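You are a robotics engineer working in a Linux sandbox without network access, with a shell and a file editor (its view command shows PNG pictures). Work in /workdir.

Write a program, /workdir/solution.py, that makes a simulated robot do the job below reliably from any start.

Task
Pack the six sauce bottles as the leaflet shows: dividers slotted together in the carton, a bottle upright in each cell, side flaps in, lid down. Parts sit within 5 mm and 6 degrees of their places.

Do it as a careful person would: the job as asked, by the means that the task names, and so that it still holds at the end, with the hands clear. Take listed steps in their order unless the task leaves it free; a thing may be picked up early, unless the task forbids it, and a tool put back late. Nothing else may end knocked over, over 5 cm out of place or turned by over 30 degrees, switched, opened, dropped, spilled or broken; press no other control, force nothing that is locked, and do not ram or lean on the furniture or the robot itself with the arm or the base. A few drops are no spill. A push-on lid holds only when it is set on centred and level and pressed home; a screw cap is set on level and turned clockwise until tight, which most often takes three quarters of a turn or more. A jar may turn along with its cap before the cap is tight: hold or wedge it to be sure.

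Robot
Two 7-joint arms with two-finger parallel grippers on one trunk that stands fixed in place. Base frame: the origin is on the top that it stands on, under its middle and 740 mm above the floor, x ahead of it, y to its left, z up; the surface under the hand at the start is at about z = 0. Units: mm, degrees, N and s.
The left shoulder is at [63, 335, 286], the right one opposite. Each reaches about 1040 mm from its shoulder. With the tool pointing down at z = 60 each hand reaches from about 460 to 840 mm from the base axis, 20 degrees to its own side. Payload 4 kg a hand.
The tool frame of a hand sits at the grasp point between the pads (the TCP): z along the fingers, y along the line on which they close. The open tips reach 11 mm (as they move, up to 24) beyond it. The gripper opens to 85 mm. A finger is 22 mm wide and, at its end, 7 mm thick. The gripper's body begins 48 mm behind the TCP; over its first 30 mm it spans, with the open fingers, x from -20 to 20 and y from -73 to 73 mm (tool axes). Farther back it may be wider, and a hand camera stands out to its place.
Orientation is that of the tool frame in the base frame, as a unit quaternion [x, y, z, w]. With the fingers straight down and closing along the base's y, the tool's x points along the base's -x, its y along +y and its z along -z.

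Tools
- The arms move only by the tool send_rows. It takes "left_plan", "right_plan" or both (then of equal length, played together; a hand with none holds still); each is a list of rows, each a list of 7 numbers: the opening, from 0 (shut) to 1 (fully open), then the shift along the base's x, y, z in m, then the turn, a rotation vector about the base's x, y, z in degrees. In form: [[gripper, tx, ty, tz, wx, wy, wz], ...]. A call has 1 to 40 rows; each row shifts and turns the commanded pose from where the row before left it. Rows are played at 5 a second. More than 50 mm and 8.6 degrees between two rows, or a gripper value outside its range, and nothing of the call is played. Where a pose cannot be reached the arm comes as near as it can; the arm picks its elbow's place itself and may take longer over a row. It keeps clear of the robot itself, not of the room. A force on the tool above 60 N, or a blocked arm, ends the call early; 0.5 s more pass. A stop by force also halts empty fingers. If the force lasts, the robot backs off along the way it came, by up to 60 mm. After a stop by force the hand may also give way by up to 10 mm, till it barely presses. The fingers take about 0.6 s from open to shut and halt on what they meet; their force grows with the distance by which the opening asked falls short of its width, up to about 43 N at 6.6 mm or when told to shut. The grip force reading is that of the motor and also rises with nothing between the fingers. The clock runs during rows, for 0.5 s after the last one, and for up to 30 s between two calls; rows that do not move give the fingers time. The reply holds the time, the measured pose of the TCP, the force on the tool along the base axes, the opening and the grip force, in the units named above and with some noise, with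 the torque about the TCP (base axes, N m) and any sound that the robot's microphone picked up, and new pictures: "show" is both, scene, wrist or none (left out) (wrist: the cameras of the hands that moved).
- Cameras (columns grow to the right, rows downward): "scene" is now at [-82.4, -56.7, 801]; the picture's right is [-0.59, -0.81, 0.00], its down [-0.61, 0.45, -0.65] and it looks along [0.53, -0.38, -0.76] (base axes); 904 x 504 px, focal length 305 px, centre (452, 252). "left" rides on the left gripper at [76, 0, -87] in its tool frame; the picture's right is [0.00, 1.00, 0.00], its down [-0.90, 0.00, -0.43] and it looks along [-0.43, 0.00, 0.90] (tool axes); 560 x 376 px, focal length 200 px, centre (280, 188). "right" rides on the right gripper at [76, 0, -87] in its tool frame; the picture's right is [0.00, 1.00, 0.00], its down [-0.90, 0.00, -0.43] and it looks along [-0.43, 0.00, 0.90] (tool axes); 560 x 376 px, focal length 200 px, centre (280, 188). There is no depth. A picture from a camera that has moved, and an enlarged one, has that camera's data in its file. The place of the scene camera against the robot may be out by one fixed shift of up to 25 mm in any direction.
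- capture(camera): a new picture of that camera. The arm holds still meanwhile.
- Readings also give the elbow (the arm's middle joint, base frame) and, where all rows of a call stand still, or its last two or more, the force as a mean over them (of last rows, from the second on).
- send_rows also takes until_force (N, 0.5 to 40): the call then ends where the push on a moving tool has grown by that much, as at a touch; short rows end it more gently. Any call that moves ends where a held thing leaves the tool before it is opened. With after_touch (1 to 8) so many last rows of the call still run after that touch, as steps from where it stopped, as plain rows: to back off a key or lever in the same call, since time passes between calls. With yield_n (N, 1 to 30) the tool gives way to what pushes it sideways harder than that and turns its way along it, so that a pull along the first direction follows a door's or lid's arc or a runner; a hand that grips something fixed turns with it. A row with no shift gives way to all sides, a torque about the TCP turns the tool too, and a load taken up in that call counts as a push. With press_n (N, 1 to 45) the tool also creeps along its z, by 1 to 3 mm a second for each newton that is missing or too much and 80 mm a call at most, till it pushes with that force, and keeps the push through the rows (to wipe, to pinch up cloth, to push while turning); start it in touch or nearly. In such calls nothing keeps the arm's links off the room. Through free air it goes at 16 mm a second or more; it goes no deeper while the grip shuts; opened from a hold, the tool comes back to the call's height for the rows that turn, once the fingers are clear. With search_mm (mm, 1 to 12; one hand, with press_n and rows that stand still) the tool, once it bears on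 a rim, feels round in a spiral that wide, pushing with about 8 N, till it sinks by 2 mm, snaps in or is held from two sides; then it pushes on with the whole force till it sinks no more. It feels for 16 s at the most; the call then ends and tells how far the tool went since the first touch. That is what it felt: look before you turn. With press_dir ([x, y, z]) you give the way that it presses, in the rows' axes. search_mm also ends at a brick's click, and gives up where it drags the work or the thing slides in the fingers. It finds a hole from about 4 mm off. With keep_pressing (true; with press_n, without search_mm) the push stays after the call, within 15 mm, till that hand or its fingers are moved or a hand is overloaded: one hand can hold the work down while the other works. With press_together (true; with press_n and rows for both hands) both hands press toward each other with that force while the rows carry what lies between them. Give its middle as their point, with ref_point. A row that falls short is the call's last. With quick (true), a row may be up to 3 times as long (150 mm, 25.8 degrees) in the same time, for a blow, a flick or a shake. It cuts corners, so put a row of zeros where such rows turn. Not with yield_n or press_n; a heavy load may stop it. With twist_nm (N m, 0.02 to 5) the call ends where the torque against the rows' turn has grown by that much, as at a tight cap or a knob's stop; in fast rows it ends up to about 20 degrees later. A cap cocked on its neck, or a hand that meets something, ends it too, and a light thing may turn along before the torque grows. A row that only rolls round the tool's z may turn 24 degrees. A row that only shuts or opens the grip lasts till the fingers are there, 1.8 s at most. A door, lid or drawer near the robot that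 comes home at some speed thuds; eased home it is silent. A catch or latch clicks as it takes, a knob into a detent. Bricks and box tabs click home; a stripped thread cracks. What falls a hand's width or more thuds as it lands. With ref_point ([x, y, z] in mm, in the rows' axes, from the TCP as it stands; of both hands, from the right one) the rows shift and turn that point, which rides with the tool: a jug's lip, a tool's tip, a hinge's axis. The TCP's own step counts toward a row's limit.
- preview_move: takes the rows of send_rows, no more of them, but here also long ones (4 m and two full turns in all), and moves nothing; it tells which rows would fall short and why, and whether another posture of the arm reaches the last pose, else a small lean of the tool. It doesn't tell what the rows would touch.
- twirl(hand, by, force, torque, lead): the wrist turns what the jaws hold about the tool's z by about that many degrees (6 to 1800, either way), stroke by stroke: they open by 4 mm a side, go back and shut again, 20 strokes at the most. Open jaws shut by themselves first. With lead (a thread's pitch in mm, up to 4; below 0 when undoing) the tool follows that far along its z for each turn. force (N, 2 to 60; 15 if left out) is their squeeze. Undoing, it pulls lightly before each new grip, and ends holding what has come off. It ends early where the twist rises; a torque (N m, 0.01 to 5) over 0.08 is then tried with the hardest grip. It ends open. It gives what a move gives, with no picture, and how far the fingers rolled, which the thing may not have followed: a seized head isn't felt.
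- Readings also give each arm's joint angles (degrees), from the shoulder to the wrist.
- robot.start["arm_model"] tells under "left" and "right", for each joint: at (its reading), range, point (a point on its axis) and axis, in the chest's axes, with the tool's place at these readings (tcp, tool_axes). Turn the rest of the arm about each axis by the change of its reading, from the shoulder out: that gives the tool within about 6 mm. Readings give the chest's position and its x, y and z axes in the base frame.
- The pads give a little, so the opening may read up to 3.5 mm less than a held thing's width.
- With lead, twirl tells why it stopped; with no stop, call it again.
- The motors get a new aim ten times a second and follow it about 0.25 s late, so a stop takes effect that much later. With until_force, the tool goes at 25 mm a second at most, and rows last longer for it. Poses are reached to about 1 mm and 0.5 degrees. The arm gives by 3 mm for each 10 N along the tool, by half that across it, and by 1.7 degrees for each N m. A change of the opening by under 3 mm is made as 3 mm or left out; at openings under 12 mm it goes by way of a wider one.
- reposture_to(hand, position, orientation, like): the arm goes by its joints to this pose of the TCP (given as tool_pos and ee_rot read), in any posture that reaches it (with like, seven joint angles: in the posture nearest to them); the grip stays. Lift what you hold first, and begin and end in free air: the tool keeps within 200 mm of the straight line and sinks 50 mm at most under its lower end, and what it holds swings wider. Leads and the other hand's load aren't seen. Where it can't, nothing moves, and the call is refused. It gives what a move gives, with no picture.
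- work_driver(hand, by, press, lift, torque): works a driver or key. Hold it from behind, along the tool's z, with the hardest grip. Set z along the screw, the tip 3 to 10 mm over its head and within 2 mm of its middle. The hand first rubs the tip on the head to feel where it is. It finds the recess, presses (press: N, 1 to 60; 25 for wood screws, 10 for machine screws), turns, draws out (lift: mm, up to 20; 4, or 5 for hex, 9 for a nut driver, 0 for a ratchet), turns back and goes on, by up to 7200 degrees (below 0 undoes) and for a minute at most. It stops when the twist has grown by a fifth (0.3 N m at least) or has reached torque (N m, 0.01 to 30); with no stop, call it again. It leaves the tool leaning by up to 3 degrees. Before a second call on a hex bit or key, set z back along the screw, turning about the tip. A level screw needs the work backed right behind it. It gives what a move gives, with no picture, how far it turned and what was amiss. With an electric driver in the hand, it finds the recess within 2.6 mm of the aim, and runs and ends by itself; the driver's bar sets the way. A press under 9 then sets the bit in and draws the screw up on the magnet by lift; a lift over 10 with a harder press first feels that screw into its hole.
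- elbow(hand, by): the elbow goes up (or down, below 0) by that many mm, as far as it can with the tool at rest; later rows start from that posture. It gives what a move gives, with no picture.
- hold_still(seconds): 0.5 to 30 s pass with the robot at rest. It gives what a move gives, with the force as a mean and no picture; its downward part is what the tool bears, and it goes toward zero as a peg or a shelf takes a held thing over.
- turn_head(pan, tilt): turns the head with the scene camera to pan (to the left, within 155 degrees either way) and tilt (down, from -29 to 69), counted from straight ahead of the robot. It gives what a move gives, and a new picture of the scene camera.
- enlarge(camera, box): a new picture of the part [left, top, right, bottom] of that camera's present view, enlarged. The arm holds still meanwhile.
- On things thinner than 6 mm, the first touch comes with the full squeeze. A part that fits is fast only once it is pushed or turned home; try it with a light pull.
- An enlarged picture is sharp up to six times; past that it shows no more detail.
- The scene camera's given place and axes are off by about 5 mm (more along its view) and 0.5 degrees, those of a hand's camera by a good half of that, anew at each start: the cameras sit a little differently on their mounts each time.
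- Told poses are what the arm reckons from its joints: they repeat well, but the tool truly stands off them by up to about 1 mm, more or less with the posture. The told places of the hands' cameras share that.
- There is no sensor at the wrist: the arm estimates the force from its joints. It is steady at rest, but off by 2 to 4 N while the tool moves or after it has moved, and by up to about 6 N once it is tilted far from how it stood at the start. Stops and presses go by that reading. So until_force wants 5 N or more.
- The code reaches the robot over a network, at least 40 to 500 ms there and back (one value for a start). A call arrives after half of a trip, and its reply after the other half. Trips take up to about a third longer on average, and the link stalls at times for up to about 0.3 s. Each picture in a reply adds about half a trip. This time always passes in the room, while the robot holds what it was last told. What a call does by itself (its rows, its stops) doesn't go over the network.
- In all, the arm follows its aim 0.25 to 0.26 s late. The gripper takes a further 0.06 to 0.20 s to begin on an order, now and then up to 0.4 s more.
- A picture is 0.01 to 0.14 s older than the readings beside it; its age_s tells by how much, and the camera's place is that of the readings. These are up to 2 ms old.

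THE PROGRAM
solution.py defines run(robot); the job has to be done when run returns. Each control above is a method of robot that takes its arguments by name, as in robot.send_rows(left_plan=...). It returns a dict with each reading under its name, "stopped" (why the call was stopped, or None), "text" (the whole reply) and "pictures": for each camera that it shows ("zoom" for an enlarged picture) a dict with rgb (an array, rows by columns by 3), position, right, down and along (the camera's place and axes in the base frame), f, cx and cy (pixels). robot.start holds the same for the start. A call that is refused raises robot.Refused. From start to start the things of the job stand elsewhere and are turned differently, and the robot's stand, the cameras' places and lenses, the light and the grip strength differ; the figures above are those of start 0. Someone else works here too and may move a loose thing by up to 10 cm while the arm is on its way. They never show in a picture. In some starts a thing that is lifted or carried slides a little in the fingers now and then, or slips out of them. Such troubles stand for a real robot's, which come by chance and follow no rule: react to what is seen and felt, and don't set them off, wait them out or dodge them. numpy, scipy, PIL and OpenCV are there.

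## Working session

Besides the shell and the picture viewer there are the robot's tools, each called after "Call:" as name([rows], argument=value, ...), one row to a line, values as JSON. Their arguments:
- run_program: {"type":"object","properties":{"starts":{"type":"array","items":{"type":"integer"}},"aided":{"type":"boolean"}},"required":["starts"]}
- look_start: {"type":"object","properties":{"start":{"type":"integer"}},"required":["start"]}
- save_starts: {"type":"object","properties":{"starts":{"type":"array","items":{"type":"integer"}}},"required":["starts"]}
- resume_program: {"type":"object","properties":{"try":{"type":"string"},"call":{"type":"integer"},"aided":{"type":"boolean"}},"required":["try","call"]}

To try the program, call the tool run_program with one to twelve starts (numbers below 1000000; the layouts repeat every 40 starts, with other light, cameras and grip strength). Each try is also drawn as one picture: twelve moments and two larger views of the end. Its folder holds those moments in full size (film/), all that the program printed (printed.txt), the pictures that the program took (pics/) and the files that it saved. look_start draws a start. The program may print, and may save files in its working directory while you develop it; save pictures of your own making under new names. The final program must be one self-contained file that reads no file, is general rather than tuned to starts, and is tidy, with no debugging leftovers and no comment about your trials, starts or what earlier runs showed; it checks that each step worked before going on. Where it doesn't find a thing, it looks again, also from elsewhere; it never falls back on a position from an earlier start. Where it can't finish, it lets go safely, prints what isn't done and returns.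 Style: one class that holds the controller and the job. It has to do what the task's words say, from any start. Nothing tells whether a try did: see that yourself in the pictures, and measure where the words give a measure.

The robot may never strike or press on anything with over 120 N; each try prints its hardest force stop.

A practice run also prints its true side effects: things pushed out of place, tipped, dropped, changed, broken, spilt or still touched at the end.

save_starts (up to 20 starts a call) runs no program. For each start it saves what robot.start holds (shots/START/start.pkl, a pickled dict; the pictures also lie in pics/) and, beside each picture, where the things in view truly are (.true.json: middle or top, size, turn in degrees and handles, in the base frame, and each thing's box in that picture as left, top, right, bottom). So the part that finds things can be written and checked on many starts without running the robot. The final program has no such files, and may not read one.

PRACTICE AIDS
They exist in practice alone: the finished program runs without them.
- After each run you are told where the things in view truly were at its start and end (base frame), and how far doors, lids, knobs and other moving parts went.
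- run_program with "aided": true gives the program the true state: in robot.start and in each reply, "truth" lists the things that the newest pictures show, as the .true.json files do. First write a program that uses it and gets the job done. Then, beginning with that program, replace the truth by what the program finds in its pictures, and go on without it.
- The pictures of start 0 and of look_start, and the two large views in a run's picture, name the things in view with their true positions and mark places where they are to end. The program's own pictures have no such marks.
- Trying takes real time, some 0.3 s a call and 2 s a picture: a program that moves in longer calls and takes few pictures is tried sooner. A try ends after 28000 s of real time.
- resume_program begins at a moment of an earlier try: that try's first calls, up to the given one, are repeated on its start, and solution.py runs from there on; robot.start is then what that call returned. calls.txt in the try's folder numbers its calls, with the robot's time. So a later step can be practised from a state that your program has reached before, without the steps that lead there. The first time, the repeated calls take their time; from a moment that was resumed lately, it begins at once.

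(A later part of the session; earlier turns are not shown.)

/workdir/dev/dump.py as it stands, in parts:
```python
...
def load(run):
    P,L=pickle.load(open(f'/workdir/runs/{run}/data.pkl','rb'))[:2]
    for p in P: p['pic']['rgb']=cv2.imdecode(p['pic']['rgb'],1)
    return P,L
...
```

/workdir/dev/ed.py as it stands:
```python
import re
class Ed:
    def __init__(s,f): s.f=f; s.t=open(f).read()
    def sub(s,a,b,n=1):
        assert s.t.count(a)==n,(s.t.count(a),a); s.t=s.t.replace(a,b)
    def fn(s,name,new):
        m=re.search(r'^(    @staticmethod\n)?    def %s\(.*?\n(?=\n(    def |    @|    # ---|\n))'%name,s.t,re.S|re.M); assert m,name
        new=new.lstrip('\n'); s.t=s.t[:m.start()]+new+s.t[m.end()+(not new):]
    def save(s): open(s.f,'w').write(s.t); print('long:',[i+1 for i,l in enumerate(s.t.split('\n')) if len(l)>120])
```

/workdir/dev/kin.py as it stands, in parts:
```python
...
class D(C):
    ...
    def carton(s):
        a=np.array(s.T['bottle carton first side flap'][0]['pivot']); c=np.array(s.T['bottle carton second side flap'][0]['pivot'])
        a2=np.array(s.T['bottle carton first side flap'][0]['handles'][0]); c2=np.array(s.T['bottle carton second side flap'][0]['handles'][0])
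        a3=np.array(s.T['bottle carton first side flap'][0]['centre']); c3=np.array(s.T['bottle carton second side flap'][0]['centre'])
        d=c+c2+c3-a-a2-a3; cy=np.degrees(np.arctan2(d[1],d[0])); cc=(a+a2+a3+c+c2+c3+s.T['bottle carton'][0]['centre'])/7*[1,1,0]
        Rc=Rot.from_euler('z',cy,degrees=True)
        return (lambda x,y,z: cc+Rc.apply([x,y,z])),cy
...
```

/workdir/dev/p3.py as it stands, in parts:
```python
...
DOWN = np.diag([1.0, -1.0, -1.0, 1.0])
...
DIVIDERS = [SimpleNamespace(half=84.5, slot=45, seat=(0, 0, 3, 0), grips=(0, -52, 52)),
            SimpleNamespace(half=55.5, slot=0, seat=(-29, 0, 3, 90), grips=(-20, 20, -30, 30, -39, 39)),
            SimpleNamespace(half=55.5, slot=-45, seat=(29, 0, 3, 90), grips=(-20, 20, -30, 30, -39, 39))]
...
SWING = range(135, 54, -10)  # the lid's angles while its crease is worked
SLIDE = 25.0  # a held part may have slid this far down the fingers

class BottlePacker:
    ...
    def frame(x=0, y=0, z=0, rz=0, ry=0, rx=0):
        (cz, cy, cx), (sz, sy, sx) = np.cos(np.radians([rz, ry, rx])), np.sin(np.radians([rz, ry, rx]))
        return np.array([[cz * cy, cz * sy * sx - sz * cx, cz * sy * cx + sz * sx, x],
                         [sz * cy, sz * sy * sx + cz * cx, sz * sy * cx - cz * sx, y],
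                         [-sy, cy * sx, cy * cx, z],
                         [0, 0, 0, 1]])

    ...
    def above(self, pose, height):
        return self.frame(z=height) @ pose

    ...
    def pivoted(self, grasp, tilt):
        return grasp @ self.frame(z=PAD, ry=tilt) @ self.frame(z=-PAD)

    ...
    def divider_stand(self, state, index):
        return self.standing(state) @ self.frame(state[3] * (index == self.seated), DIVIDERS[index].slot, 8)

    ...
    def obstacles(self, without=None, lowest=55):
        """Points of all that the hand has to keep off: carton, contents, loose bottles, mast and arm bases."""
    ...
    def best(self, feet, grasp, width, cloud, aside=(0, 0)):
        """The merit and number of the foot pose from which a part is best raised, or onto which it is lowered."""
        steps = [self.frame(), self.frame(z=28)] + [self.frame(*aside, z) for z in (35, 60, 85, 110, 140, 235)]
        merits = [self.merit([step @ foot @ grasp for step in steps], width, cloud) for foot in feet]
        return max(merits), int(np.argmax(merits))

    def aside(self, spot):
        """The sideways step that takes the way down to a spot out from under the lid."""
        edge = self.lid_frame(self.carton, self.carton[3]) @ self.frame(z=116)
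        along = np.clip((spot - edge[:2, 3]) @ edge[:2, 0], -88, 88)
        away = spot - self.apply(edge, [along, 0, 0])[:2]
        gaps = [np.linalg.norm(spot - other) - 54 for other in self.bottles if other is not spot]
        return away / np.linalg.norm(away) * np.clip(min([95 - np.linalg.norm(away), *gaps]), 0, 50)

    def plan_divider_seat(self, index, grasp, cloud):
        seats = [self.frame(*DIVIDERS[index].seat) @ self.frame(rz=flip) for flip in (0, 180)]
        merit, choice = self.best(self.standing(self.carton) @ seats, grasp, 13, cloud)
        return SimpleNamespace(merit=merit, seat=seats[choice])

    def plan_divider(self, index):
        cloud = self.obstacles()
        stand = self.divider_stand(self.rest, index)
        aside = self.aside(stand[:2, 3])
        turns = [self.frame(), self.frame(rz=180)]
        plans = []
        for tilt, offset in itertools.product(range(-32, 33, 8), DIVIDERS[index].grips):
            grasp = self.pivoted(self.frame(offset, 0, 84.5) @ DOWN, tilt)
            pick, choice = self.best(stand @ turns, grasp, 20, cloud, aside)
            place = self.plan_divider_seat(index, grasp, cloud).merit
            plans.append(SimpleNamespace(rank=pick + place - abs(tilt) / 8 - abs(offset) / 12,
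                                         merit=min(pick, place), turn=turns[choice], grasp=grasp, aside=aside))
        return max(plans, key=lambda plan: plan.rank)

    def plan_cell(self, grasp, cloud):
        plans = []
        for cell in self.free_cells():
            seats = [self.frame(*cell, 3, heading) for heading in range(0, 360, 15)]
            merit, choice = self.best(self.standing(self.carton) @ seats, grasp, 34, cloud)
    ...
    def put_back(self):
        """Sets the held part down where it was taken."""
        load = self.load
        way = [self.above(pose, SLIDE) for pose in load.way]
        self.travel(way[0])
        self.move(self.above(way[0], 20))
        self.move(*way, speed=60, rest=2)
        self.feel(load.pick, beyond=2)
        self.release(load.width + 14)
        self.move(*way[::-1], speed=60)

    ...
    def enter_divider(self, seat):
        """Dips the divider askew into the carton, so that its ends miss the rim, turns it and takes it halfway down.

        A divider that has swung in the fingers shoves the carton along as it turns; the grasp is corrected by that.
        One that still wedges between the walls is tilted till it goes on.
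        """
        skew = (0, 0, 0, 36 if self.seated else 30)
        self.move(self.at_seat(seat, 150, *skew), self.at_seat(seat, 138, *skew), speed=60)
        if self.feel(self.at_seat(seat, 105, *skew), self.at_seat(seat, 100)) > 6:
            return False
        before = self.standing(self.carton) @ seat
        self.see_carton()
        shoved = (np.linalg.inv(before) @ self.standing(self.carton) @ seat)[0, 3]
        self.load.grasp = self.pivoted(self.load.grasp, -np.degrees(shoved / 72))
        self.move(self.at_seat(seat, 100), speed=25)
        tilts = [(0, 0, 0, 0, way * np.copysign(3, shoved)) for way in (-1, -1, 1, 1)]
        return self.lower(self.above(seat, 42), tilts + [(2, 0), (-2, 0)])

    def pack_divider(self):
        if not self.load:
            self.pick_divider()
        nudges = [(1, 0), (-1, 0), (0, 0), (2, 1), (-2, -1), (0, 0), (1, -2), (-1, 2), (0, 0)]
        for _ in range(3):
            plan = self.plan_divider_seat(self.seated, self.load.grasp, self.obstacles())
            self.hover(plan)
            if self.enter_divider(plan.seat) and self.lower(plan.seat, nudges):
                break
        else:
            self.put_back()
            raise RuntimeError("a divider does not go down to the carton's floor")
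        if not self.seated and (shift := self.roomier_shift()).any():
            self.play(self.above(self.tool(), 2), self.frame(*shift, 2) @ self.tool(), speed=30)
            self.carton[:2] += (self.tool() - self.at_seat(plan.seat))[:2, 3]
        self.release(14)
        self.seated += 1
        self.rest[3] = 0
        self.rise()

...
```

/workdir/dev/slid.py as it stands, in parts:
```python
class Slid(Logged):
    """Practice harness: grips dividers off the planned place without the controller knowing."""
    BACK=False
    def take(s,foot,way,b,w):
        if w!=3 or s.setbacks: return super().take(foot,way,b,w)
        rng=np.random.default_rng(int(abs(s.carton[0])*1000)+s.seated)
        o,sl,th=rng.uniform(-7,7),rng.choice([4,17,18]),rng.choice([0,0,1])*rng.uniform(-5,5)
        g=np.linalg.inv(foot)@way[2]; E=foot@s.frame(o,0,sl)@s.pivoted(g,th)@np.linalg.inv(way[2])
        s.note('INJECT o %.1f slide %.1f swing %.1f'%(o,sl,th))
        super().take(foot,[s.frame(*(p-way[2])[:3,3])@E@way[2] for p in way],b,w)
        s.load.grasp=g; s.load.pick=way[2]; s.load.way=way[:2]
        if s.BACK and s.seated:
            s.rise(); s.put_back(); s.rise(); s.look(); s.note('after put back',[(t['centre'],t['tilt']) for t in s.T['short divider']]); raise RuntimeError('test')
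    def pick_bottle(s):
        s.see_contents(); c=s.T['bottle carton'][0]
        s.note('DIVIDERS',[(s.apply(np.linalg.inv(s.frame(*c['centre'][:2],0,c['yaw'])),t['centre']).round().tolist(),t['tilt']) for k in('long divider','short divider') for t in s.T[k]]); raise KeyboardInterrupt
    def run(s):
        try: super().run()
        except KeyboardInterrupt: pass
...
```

```bash
cd /workdir; for f in runs/052_start*/log.txt; do echo $f; grep -v "search\|SURVEY\|OFFSETS" $f | cut -c1-170; done
```

```text
runs/052_start300/log.txt
40 p12 125.5 INJECT o -1.4 slide 17.0 swing -0.0
40 p12 125.5 TAKE [ 267.5 -677.9] w 3 room 30 tilt 24
50 p14 143.1 hover 0.4 inhand [  0.3  -0.2 -16.1] tilt 0
56 p15 153.8 feel 16.8 [0.1 0.2] inhand [  0.2  -0.3 -16.9] tilt 0
69 p19 176.5 INJECT o -4.0 slide 17.0 swing -0.0
69 p19 176.5 TAKE [ 242.9 -640.8] w 3 room 30 tilt 16
79 p21 192.7 hover 5.0 inhand [  3.9  -0.3 -17.2] tilt 0
82 p22 198.2 see_carton change [-3.4  1.7 -0.3  0.  -0.2  2.8] err [0.2 0.  0.5 0.3 1.1 2.9] 0.93
84 p22 201.1 feel 40.1 [0.4 1. ] inhand [  2.    0.  -17.1] tilt 3
87 p22 206.5 feel 16.8 [0.  0.2] inhand [  0.3  -0.7 -16.8] tilt 0
100 p26 228.7 INJECT o 6.8 slide 4.0 swing 3.0
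100 p26 228.7 TAKE [ 217.9 -603.1] w 3 room 30 tilt 19
110 p28 246.4 hover 6.0 inhand [-7.1  0.1 -7.8] tilt 3
113 p29 251.7 see_carton change [ 4.5 -1.3 -0.8 -0.   1.4  1.4] err [-0.6  0.1  0.5  1.7  3.7  1.6] 0.93
115 p29 253.8 feel 57.3 [ 0.5 -0.3] inhand [-4.5  0.7 -8.4] tilt 5
117 p29 258.1 feel 6.7 [ 0.3 -0. ] inhand [-5.5  0.2 -8. ] tilt 1
118 p29 259.0 feel 48.3 [0.3 0.1] inhand [-4.7  0.4 -7.3] tilt 1
120 p29 261.1 feel 48.1 [0.  0.5] inhand [-4.4  0.5 -7.1] tilt 0
122 p29 263.3 feel 46.7 [ 0.2 -0.8] inhand [-4.6  0.2 -6.7] tilt 0
124 p29 265.5 feel 46.4 [-0.1  0.3] inhand [-5.2  0.6 -6.5] tilt 0
126 p29 267.8 feel 43.6 [-0.1 -0.3] inhand [-4.4  0.8 -6.6] tilt 0
128 p29 269.9 feel 45.1 [ 0.5 -0.4] inhand [-4.7 -0.4 -6.2] tilt 1
130 p29 272.1 feel 44.5 [ 0. -0.] inhand [-5.4  0.  -6.5] tilt 1
132 p29 274.1 feel 47.0 [-0.1  1.1] inhand [-5.5  0.3 -5.9] tilt 1
134 p29 278.1 feel 7.5 [-0.3  0.7] inhand [-5.1  0.7 -6.5] tilt 1
146 p33 302.4 see_carton change [  5.4  -3.4   2.2 -15.5  -2.6  -1. ] err [-0.2 -0.3 -0.3  0.1  1.1  0.7] 0.94
146 p33 302.4 DIVIDERS [([-1.0, 0.0, 45.0], 0), ([-29.0, -0.0, 45.0], 2), ([28.0, 1.0, 45.0], 0)]
146 p33 302.4 END rt 491 cpu 52
runs/052_start319/log.txt
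40 p12 119.0 INJECT o 0.8 slide 18.0 swing 0.0
40 p12 119.0 TAKE [ 449.3 -717.4] w 3 room 30 tilt 0
45 p12 125.4 !! send_rows stopped in row 7 (right hand): the held thing left the tool; the comma thud  [449.4, -717.4, 334.5] [-45.0, 33.9, -0.1, 54.5, 0.1, 91.5, 50.3]
45 p12 127.5 TROUBLE a part slipped out of the fingers
81 p24 227.9 low support the rest 0.37
81 p24 227.9 TROUBLE the rest is not where it was
117 p36 328.4 low support the rest 0.37
119 p37 330.5 low support the rest 0.37
119 p37 330.5 TAKE [ 431.4 -718.9] w 3 room 30 tilt 0
124 p37 338.6 TROUBLE the fingers missed a part
161 p49 440.8 low support the rest 0.33
161 p49 440.8 TROUBLE the rest is not where it was
406 p130 1310.6 END rt 1920 cpu 688
runs/052_start437/log.txt
37 p11 125.9 INJECT o -6.7 slide 4.0 swing 0.0
37 p11 125.9 TAKE [ 374.6 -786.8] w 3 room 30 tilt 0
47 p13 143.2 hover 6.3 inhand [ 5.5  0.6 -4.8] tilt 0
50 p14 149.2 see_carton change [ 6.3 -1.6 -2.6 -1.6  0.1 -0. ] err [ 0.7 -0.8  0.1 -0.8  0.5 -1.4] 0.82
52 p14 152.9 feel 51.2 [0.2 0.5] inhand [ 2.2  0.5 -5.2] tilt 5
55 p14 160.4 feel 6.5 [0.2 0.4] inhand [ 1.3  0.3 -4.5] tilt 1
55 p14 160.4 shift [ 0. 36.] cpu 29
69 p18 218.9 INJECT o -3.7 slide 4.0 swing -0.0
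69 p18 218.9 TAKE [ 359.1 -744.2] w 3 room 30 tilt 0
73 p18 225.9 !! send_rows stopped in row 4 (right hand): the held thing left the tool; the comma None  [344.3, -749.7, 132.4] [-54.4, 36.6, 2.3, 88.8, -1.2, 54.7, -102.2]
73 p18 227.7 TROUBLE a part slipped out of the fingers
112 p31 347.3 TAKE [ 359.6 -743.7] w 3 room 24 tilt 0
122 p33 366.1 hover 0.7 inhand [-1.3 -0.3  0.3] tilt 0
141 p38 403.3 INJECT o 4.6 slide 17.0 swing -4.2
141 p38 403.3 TAKE [ 343.2 -702. ] w 3 room 5 tilt -12
151 p40 426.3 hover 7.4 inhand [ -1.2   0.4 -19. ] tilt 4
154 p41 432.7 see_carton change [-0.5 -2.1 -5.2 -0.1  1.2  0.7] err [ 0.5  0.1 -0.2 -0.1  1.5  0.7] 0.94
156 p41 437.7 feel 14.1 [0.6 0.6] inhand [ -3.1   2.  -17.1] tilt 3
157 p41 439.1 feel 55.9 [0.6 1.1] inhand [ -3.    2.6 -16.9] tilt 3
159 p41 442.1 feel 55.1 [-0.1  0.4] inhand [ -2.9   1.7 -17.3] tilt 2
161 p41 446.5 feel 16.8 [-0.1  0.9] inhand [ -2.8   1.3 -16.9] tilt 1
173 p45 482.7 see_carton change [-1.8 -6.4 -3.   0.4  0.2 -1.9] err [-0.3  0.7 -0.2  0.2  1.7 -1.2] 0.94
173 p45 482.7 DIVIDERS [([-1.0, -1.0, 45.0], 0), ([-29.0, -1.0, 45.0], 0), ([28.0, -1.0, 45.0], 1)]
173 p45 482.7 END rt 763 cpu 108
runs/052_start462/log.txt
40 p12 125.1 INJECT o 4.6 slide 18.0 swing -0.0
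40 p12 125.1 TAKE [ 343.  -737.8] w 3 room 30 tilt 0
50 p14 139.4 hover 6.3 inhand [ -3.7   0.3 -18.5] tilt 0
53 p15 144.4 see_carton change [-4.  -0.9 -1.5 -1.2 -0.   0. ] err [ 0.4  0.6 -0.4 -0.5  0.1 -0.3] 0.86
55 p15 147.0 feel 51.6 [ 0.1 -0.1] inhand [ -0.8  -0.3 -18.6] tilt 3
58 p15 153.2 feel 18.7 [-0.  -0.4] inhand [ -0.1   0.  -18.7] tilt 1
58 p15 153.2 shift [10.  17.3] cpu 42
72 p19 202.2 INJECT o -4.2 slide 17.0 swing 0.0
72 p19 202.2 TAKE [ 361.1 -696.4] w 3 room 24 tilt 0
82 p21 218.6 hover 7.6 inhand [  4.    0.1 -18. ] tilt 0
85 p22 224.0 see_carton change [-0.6  4.  -0.3  0.   0.2  0.3] err [-0.4  0.   0.4  0.2  2.5  0.7] 0.95
87 p22 226.8 feel 45.7 [0.3 0.7] inhand [  1.5   0.9 -16.7] tilt 3
90 p22 233.0 feel 16.9 [0.8 0. ] inhand [  0.4   0.6 -16.9] tilt 0
103 p26 255.8 INJECT o 6.7 slide 4.0 swing -0.2
103 p26 255.8 TAKE [ 378.8 -655.5] w 3 room 15 tilt -16
113 p28 276.6 hover -0.1 inhand [-7.5  0.4 -4.1] tilt 0
116 p29 282.8 see_carton change [ 1.9 -8.4 -1.4  0.8 -0.3  0.5] err [0.7 0.4 0.3 0.4 1.3 0.7] 0.95
118 p29 285.6 feel 53.6 [0.3 0.7] inhand [-3.   0.4 -7.9] tilt 6
120 p29 290.0 feel 5.0 [ 0.  -0.8] inhand [-3.7  0.2 -6.5] tilt 2
121 p29 291.2 feel 46.5 [-0.5 -0.5] inhand [-1.8 -0.2 -6.8] tilt 1
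123 p29 293.6 feel 47.3 [0.  0.5] inhand [-2.5  0.1 -6.6] tilt 1
125 p29 296.0 feel 48.6 [-0.4  0. ] inhand [-1.8  0.1 -6.6] tilt 2
127 p29 298.4 feel 48.0 [0.8 0.1] inhand [-2.5 -0.1 -7.1] tilt 2
129 p29 300.8 feel 47.3 [ 0.5 -0.4] inhand [-2.2 -0.1 -6.5] tilt 1
131 p29 303.5 feel 47.5 [-1.1  0.1] inhand [-2.7  0.1 -6.5] tilt 2
133 p29 305.9 feel 47.5 [0.7 0. ] inhand [-2.3 -0.2 -6.7] tilt 2
135 p29 308.4 feel 47.2 [-0.6  0.7] inhand [-2.3  0.5 -6.2] tilt 2
137 p29 310.9 feel 47.4 [-0.1 -0.2] inhand [-2.9  0.2 -6.4] tilt 2
139 p29 313.4 feel 47.4 [ 0.4 -0.1] inhand [-2.2 -0.  -6.5] tilt 1
143 p30 317.5 see_carton change [-13.1  -6.3   6.8  -0.3   0.6  -1.4] err [-0.4 -0.9  0.1  0.   1.9 -1. ] 0.96
145 p31 319.5 hover -0.2 inhand [-1.3  0.1 -8.9] tilt 4
150 p32 327.8 feel 47.9 [0.  0.6] inhand [-1.7  0.  -9. ] tilt 4
152 p32 332.1 feel 9.1 [-0.2 -0.7] inhand [-1.8  0.2 -8.2] tilt 6
153 p32 333.3 feel 49.8 [ 0.6 -0.5] inhand [-3.4 -0.1 -8.2] tilt 6
155 p32 335.4 feel 53.3 [-0.6  0.8] inhand [-3.6  0.6 -7.9] tilt 7
157 p32 337.9 feel 50.5 [ 0.8 -0.6] inhand [-3.6  0.4 -8.8] tilt 6
159 p32 341.8 feel 18.5 [-0.8  0.2] inhand [-5.   0.1 -6.8] tilt 4
171 p36 376.3 DIVIDERS [([-1.0, -0.0, 45.0], 0), ([-30.0, -0.0, 45.0], 0), ([27.0, 0.0, 45.0], 0)]
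171 p36 376.3 END rt 688 cpu 88
```

```bash
cd /workdir/dev; cat off.py | head -40; ls ../shots | tr '\n' ' '; nproc; uptime
```

```text
import sys,pickle,importlib,os; sys.path.insert(0,'/workdir/dev')
import numpy as np,cv2
M=importlib.import_module(os.environ.get('MOD','p3'))
np.set_printoptions(precision=1,suppress=True,linewidth=200)
class R:
    Refused=KeyError
    def capture(s,camera):
        p=dict(s.pic)
        if p['rgb'].ndim<3: p['rgb']=cv2.imdecode(p['rgb'],1)
        return {'pictures':{'right':p}}
def at(p,b=None):
    if b is None:
        b=M.BottlePacker.__new__(M.BottlePacker); b.robot=R(); b.shoulder=np.array([63.,-335,286]); b.left_shoulder=np.array([63.,335,286]); b.fallen=[]; b.stands=[]
    b.__dict__.update(pickle.loads(pickle.dumps(p['state']))); b.reading=p['reading']; b.robot.pic=p['pic']
    return b,b.look()
0 1 10 11 12 13 14 15 16 17 18 19 2 20 21 22 23 24 25 26 27 28 29 3 30 31 32 33 34 35 36 37 38 39 4 5 6 7 8 9 2
 04:22:08 up  8:02,  0 users,  load average: 0.21, 0.39, 0.43
```

```bash
cd /workdir/dev; cat > depth.py <<'EOF'
import sys,json,glob,pickle,itertools,numpy as np,p3
from types import SimpleNamespace
def truth(n):
    T={}
    for f in glob.glob(f'/workdir/shots/{n}/pics/*.true.json'):
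        d=json.load(open(f)); d=d if isinstance(d,list) else d.get('things',d)
        for t in d: T[(t['name'],tuple(t['centre']))]=t
    return list(T.values())
def make(n):
    st=pickle.load(open(f'/workdir/shots/{n}/start.pkl','rb')); b=p3.BottlePacker(SimpleNamespace(start=st)); T=truth(n)
    g=lambda k:[t for t in T if t['name']==k]
    c=g('bottle carton')[0]; b.carton[:3]=*c['centre'][:2],c['yaw']
    sh=g('short divider'); L=g('long divider')[0]; r=g('divider rest')[0]
    d=np.subtract(L['centre'],r['centre']); b.rest=np.array([*r['centre'][:2],np.degrees(np.arctan2(d[1],d[0]))-90,0])
    b.bottles=[np.array(t['centre'][:2]) for t in g('sauce bottle')]; return b
def plan(b,index,h):
    cloud=b.obstacles(); stand=b.divider_stand(b.rest,index); aside=b.aside(stand[:2,3]); turns=[b.frame(),b.frame(rz=180)]; P=[]
    for tilt,offset in itertools.product(range(-32,33,8),p3.DIVIDERS[index].grips):
        grasp=b.pivoted(b.frame(offset,0,h)@p3.DOWN,tilt)
        pick,_=b.best(stand@turns,grasp,20,cloud,aside); place=b.plan_divider_seat(index,grasp,cloud).merit
        P.append((pick+place-abs(tilt)/8-abs(offset)/12,pick,place,tilt,offset))
    return max(P)
if __name__=='__main__':
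  for n in range(int(sys.argv[1]),40,2):
    try: b=make(n)
    except IndexError: print(n,'incomplete'); continue
    o=[]
    for i in range(3):
        b.seated=i; o.append(' '.join('%4.1f/%4.1f(%3d,%3d)'%plan(b,i,h)[1:] for h in (84.5,79.5,75.5)))
    print(n,' | '.join(o),flush=True)
EOF
(OMP_NUM_THREADS=1 timeout 560 python3 depth.py 0 > d0.txt 2>&1 &); OMP_NUM_THREADS=1 timeout 560 python3 depth.py 1 > d1.txt 2>&1; sleep 5; cat d0.txt d1.txt | sort -n
```

```text
0  8.4/ 6.2(  0,  0)  8.5/ 4.8(  0,  0)  8.5/ 3.6(  0,  0) |  8.4/ 8.2(  0, 20)  8.4/ 7.3(  0, 20)  8.4/ 6.4(  0, 20) |  7.9/ 7.5( -8, 30)  7.7/ 5.1(  0, 39)  8.0/ 3.5(-16, 20)
1 incomplete
2  8.7/ 6.2(  0,  0)  8.7/ 4.8(  0,  0)  8.7/ 3.6(  0,  0) |  8.7/ 8.2(  0, 20)  8.7/ 7.3(  0, 20)  8.7/ 6.4(  0, 20) |  7.8/ 7.5( -8, 30)  7.8/ 5.1(  0, 39)  7.8/ 2.5(  0, 39)
3  8.8/ 6.2(  0,  0)  8.8/ 4.9(  0,  0)  8.8/ 3.6(  0,  0) |  8.8/ 8.1(  0, 20)  8.8/ 7.2(  0, 20)  8.8/ 6.3(  0, 20) |  8.6/ 7.9(  0, 30)  8.6/ 7.2(  0, 30)  8.6/ 6.3(  0, 30)
4  8.4/ 6.2(  0,  0)  8.4/ 4.8(  0,  0)  8.5/ 3.6(  0,  0) |  8.5/ 8.2(  0, 20)  8.6/ 7.3(  0, 20)  8.6/ 6.4(  0, 20) |  8.7/ 8.2(  0, 20)  8.7/ 7.4(  0, 20)  8.7/ 6.5(  0, 20)
5  8.7/ 6.4(  0,  0)  8.7/ 5.1(  0,  0)  8.7/ 3.8(  0,  0) |  8.7/ 7.8(  0, 20)  8.8/ 6.9(  0, 20)  8.8/ 6.1(  0, 20) |  8.8/ 7.8(  0, 20)  8.8/ 6.9(  0, 20)  8.9/ 6.0(  0, 20)
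6  8.9/ 6.1(  0,  0)  9.0/ 4.7(  0,  0)  9.0/ 3.4(  0,  0) |  8.9/ 8.3(  0,-30)  8.9/ 7.4(  0,-30)  8.9/ 6.5(  0,-30) |  8.6/ 6.4(  0, 20)  8.6/ 5.5(  0, 20)  8.3/ 6.6(  0,-30)
7  8.7/ 6.3(  0,  0)  8.7/ 4.9(  0,  0)  8.7/ 3.6(  0,  0) |  8.7/ 8.1(  0, 20)  8.7/ 7.3(  0, 20)  8.7/ 6.4(  0, 20) |  8.4/ 8.1(  0, 20)  8.3/ 7.3(  0, 20)  8.3/ 6.4(  0, 20)
8  8.7/ 6.3(  0,  0)  8.7/ 4.9(  0,  0)  8.7/ 3.7(  0,  0) |  8.7/ 8.1(  0, 20)  8.7/ 7.3(  0, 20)  8.8/ 6.4(  0, 20) |  8.8/ 8.1(  0, 20)  8.8/ 7.2(  0, 20)  8.9/ 6.3(  0, 20)
9  7.9/ 6.1(  0,  0)  7.9/ 4.8(  0,  0)  7.9/ 3.5(  0,  0) |  7.5/ 7.8(  8,-20)  7.4/ 6.5(  8,-20)  7.4/ 4.6(  8,-20) |  7.3/ 7.4(  8,-30)  8.1/ 4.0(-16, 20)  8.1/ 2.8(-16, 20)
10  8.5/ 3.4(  8,  0)  8.5/ 2.3(  8,  0)  8.4/ 1.4(  8,  0) |  8.4/ 3.9(  8, 20)  8.4/ 2.8(  8, 20)  8.4/ 1.9(  8, 20) |  0.1/ 5.4( 16, 20) -6.2/ 5.6(  8, 20) -6.2/ 3.1(  8, 20)
11  8.8/ 6.1(  0,  0)  8.8/ 4.7(  0,  0)  8.8/ 3.5(  0,  0) |  8.9/ 8.3(  0, 20)  8.9/ 7.5(  0, 20)  8.9/ 6.6(  0, 20) |  8.9/ 8.2(  0, 20)  8.9/ 7.4(  0, 20)  8.8/ 6.5(  0, 20)
12  8.5/ 6.3(  0,  0)  8.6/ 4.9(  0,  0)  8.6/ 3.7(  0,  0) |  8.6/ 8.1(  0, 20)  8.7/ 7.2(  0, 20)  8.7/ 6.3(  0, 20) |  8.7/ 8.1(  0, 20)  8.5/ 7.3(  0, 20)  8.5/ 6.4(  0, 20)
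13  8.4/ 6.2(  0,  0)  8.4/ 4.8(  0,  0)  8.5/ 3.6(  0,  0) |  8.3/ 8.2(  0, 20)  8.3/ 7.3(  0, 20)  8.3/ 6.4(  0, 20) |  7.8/ 8.2(  0, 30)  7.8/ 7.4(  0, 30)  7.8/ 6.5(  0, 30)
14  8.7/ 6.5(  0,  0)  8.8/ 5.1(  0,  0)  8.8/ 3.8(  0,  0) |  8.6/ 7.9(  0, 20)  8.6/ 7.1(  0, 20)  8.6/ 6.2(  0, 20) |  8.4/ 8.0(  0, 30)  8.4/ 7.1(  0, 30)  8.4/ 6.2(  0, 30)
15  8.2/ 6.3(  0,  0)  8.3/ 4.9(  0,  0)  8.3/ 3.6(  0,  0) |  8.3/ 8.2(  0, 20)  8.4/ 7.3(  0, 20)  8.4/ 6.4(  0, 20) |  8.5/ 8.1(  0, 20)  8.5/ 7.3(  0, 20)  8.6/ 6.4(  0, 20)
16  8.3/ 4.7(  8,  0)  7.8/ 4.8(  0,  0)  7.9/ 3.5(  0,  0) |  7.5/ 8.3(  0,-30)  7.6/ 7.4(  0,-30)  7.6/ 6.5(  0,-30) | -4.2/ 8.2(  0,-30) -4.6/ 6.7(  0, 20) -4.6/ 5.8(  0, 20)
17  8.4/ 2.9( 16,  0)  8.4/ 1.8( 16,  0)  8.4/ 1.0( 16,  0) |  8.1/ 4.7( 16, 20)  8.1/ 3.7( 16, 20)  8.0/ 1.5( 16, 30) |  7.7/ 5.5( 16, 20)  7.7/ 4.5( 16, 20)  7.7/ 2.3( 16, 30)
18  7.4/ 4.9(  8,  0)  7.4/ 4.4(  8,  0)  7.4/ 2.2(  8,  0) |  8.1/ 7.7( -8, 20)  8.1/ 6.4( -8, 20)  8.0/ 4.5( -8, 20) |  6.4/ 6.5(-16,-20)  5.3/ 5.5(-16,-20)  8.2/ 2.0(-24,-30)
19  7.6/ 4.3( 16,  0)  7.6/ 2.4( 16,  0)  7.5/ 1.7( 16,  0) |  5.9/ 5.8( 16, 20)  4.8/ 4.8( 16, 20)  7.3/ 0.9( 24, 30) | -2.7/ 3.4( 24, 30) -1.7/ 1.6( 24, 30) -0.8/ 0.3( 24, 30)
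20  8.4/ 0.8( 24,  0)  8.3/-0.1( 24,  0)  8.3/-0.8( 24,  0) |  8.2/ 4.3( 16, 20)  8.2/ 3.3( 16, 20)  8.2/ 1.1( 16, 30) |  7.9/ 4.9( 16, 20)  7.9/ 3.9( 16, 20)  7.9/ 1.7( 16, 30)
21 incomplete
22  8.8/ 6.3(  0,  0)  8.8/ 4.9(  0,  0)  8.8/ 3.6(  0,  0) |  8.2/ 7.6(  0, 20)  8.3/ 6.8(  0, 20)  8.3/ 5.9(  0, 20) | -4.7/ 8.1(  0,-30) -3.4/ 6.3(  8,-20) -5.4/ 5.8(  0, 30)
23  8.3/ 6.2(  0,  0)  8.3/ 4.8(  0,  0)  8.3/ 3.5(  0,  0) |  8.5/ 8.2(  0,-30)  8.5/ 7.4(  0,-30)  8.6/ 6.5(  0,-30) |  8.6/ 7.5(  0, 20)  8.6/ 6.7(  0, 20)  8.6/ 5.8(  0, 20)
24  8.5/ 6.2(  0,  0)  8.5/ 4.8(  0,  0)  8.5/ 3.5(  0,  0) |  8.6/ 8.3(  0, 20)  8.6/ 7.4(  0, 20)  8.6/ 6.5(  0, 20) |  8.3/ 8.2(  0, 20)  8.3/ 7.4(  0, 20)  8.3/ 6.5(  0, 20)
25  8.6/ 6.2(  0,  0)  8.6/ 4.8(  0,  0)  8.7/ 3.6(  0,  0) |  8.5/ 7.6(  0, 20)  8.5/ 6.7(  0, 20)  8.6/ 5.9(  0, 20) | -1.4/ 8.0(  0,-30) -3.0/ 6.6(  0, 30) -3.0/ 5.7(  0, 30)
26  7.3/ 4.6( 16,  0)  7.2/ 2.7( 16,  0)  6.4/ 1.9( 16,  0) |  8.0/ 7.7( -8, 20)  8.0/ 6.4( -8, 20)  8.0/ 4.5( -8, 20) |  7.9/ 8.0(  0, 20)  7.9/ 7.2(  0, 20)  7.9/ 6.3(  0, 20)
27  8.5/ 6.3(  0,  0)  8.5/ 4.9(  0,  0)  8.5/ 3.7(  0,  0) |  8.6/ 8.1(  0, 20)  8.6/ 7.2(  0, 20)  8.6/ 6.3(  0, 20) |  8.7/ 8.1(  0, 20)  8.7/ 7.3(  0, 20)  8.7/ 6.4(  0, 20)
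28  8.8/ 6.4(  0,  0)  8.8/ 5.0(  0,  0)  8.8/ 3.7(  0,  0) |  8.8/ 8.1(  0, 20)  8.8/ 7.2(  0, 20)  8.8/ 6.3(  0, 20) |  8.2/ 8.1(  0, 20)  8.1/ 7.2(  0, 20)  8.1/ 6.3(  0, 20)
29  8.1/ 6.3(  0,  0)  8.2/ 4.9(  0,  0)  8.2/ 3.7(  0,  0) |  8.3/ 7.7(  0, 20)  8.4/ 6.8(  0, 20)  8.4/ 5.9(  0, 20) |  7.3/ 7.4( -8, 20)  8.0/ 6.1( -8, 20)  7.7/ 6.3(  0,-30)
30  8.5/ 6.2(  0,  0)  8.5/ 4.8(  0,  0)  8.6/ 3.6(  0,  0) |  8.6/ 7.5(  0, 20)  8.7/ 6.7(  0, 20)  8.7/ 5.8(  0, 20) |  8.4/ 7.6(  0, 20)  8.4/ 6.7(  0, 20)  8.4/ 5.8(  0, 20)
31  8.7/ 6.4(  0,  0)  8.7/ 5.0(  0,  0)  8.7/ 3.7(  0,  0) |  7.4/ 7.7(  0, 30)  7.4/ 6.9(  0, 30)  7.4/ 6.0(  0, 30) | -15.5/ 7.6(  0, 30) -20.5/ 6.8(  0, 20) -19.0/ 5.9(  0, 20)
32  8.4/ 6.5(  0,  0)  8.4/ 5.1(  0,  0)  8.5/ 3.8(  0,  0) |  8.5/ 8.0(  0, 20)  8.5/ 7.1(  0, 20)  8.6/ 6.2(  0, 20) |  8.6/ 7.9(  0, 20)  8.7/ 7.1(  0, 20)  8.7/ 6.2(  0, 20)
33  8.9/ 6.3(  0,  0)  8.9/ 4.9(  0,  0)  8.9/ 3.7(  0,  0) |  9.0/ 8.1(  0, 20)  9.0/ 7.2(  0, 20)  9.0/ 6.3(  0, 20) |  9.0/ 8.1(  0, 20)  9.0/ 7.3(  0, 20)  9.0/ 6.4(  0, 20)
35  8.2/ 6.1(  0,  0)  8.2/ 4.7(  0,  0)  8.3/ 3.5(  0,  0) |  8.4/ 6.9(  0, 20)  8.4/ 6.1(  0, 20)  8.5/ 5.3(  0, 20) |  8.6/ 4.8(  0, 20)  8.6/ 3.6(  0, 20)  8.6/ 2.7(  0, 20)
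37 incomplete
39  8.5/ 6.4(  0,  0)  8.5/ 5.0(  0,  0)  8.6/ 3.8(  0,  0) |  8.6/ 8.0(  0, 20)  8.6/ 7.2(  0, 20)  8.7/ 6.3(  0, 20) |  8.5/ 8.0(  0, 20)  8.5/ 7.2(  0, 20)  8.5/ 6.3(  0, 20)
```

```bash
cd /workdir/dev; python3 - <<'EOF'
from ed import Ed
e=Ed('p3.py')
e.sub("SLIDE = 25.0","SLIDE = 29.0")
e.fn('plan_divider','''
    def plan_divider(self, index):
        """The roomiest way to hold a divider, as deep between the fingers as the room allows."""
        cloud = self.obstacles()
        stand = self.divider_stand(self.rest, index)
        aside = self.aside(stand[:2, 3])
        turns = [self.frame(), self.frame(rz=180)]

        def rated(tilt, offset, depth=0):
            grasp = self.pivoted(self.frame(offset, 0, 84.5 - depth) @ DOWN, tilt)
            pick, choice = self.best(stand @ turns, grasp, 20, cloud, aside)
            place = self.plan_divider_seat(index, grasp, cloud).merit
            return SimpleNamespace(rank=pick + place - abs(tilt) / 8 - abs(offset) / 12,
                                   merit=min(pick, place), turn=turns[choice], grasp=grasp, aside=aside)

        hold = max(itertools.product(range(-32, 33, 8), DIVIDERS[index].grips), key=lambda hold: rated(*hold).rank)
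        return max((rated(*hold, depth) for depth in (9, 6, 3, 0)), key=lambda plan: min(plan.merit, 6 if index else 3))
''')
e.sub("self.above(seat, 42), tilts","self.above(seat, 38), tilts")
e.sub("[(1, 0), (-1, 0), (0, 0), (2, 1), (-2, -1), (0, 0), (1, -2), (-1, 2), (0, 0)]",
      "[(1, 0), (-1, 0), (0, 0), (2, 1), (-2, -1), (0, 0, 0, 0, 2), (0, 0, 0, 0, -2), (1, -2), (-1, 2)]")
e.sub("self.above(pose, SLIDE) for pose in load.way","self.above(pose, 20) for pose in load.way")
e.sub('"""Sets the held part down where it was taken."""','"""Sets the held part down where it was taken, coming in higher since it may have slid."""')
e.save()
EOF
sed -i 's/BACK=False/BACK=True/; s/rng.choice(\[4,17,18\])/rng.choice([15,17,18])/; s/if s.BACK and s.seated:/if s.BACK and s.seated==1+int(abs(s.rest[0])\/\/5)%2:/' slid.py
cat p3.py aid3.py slid.py > ../solution.py
```

```text
long: []
```

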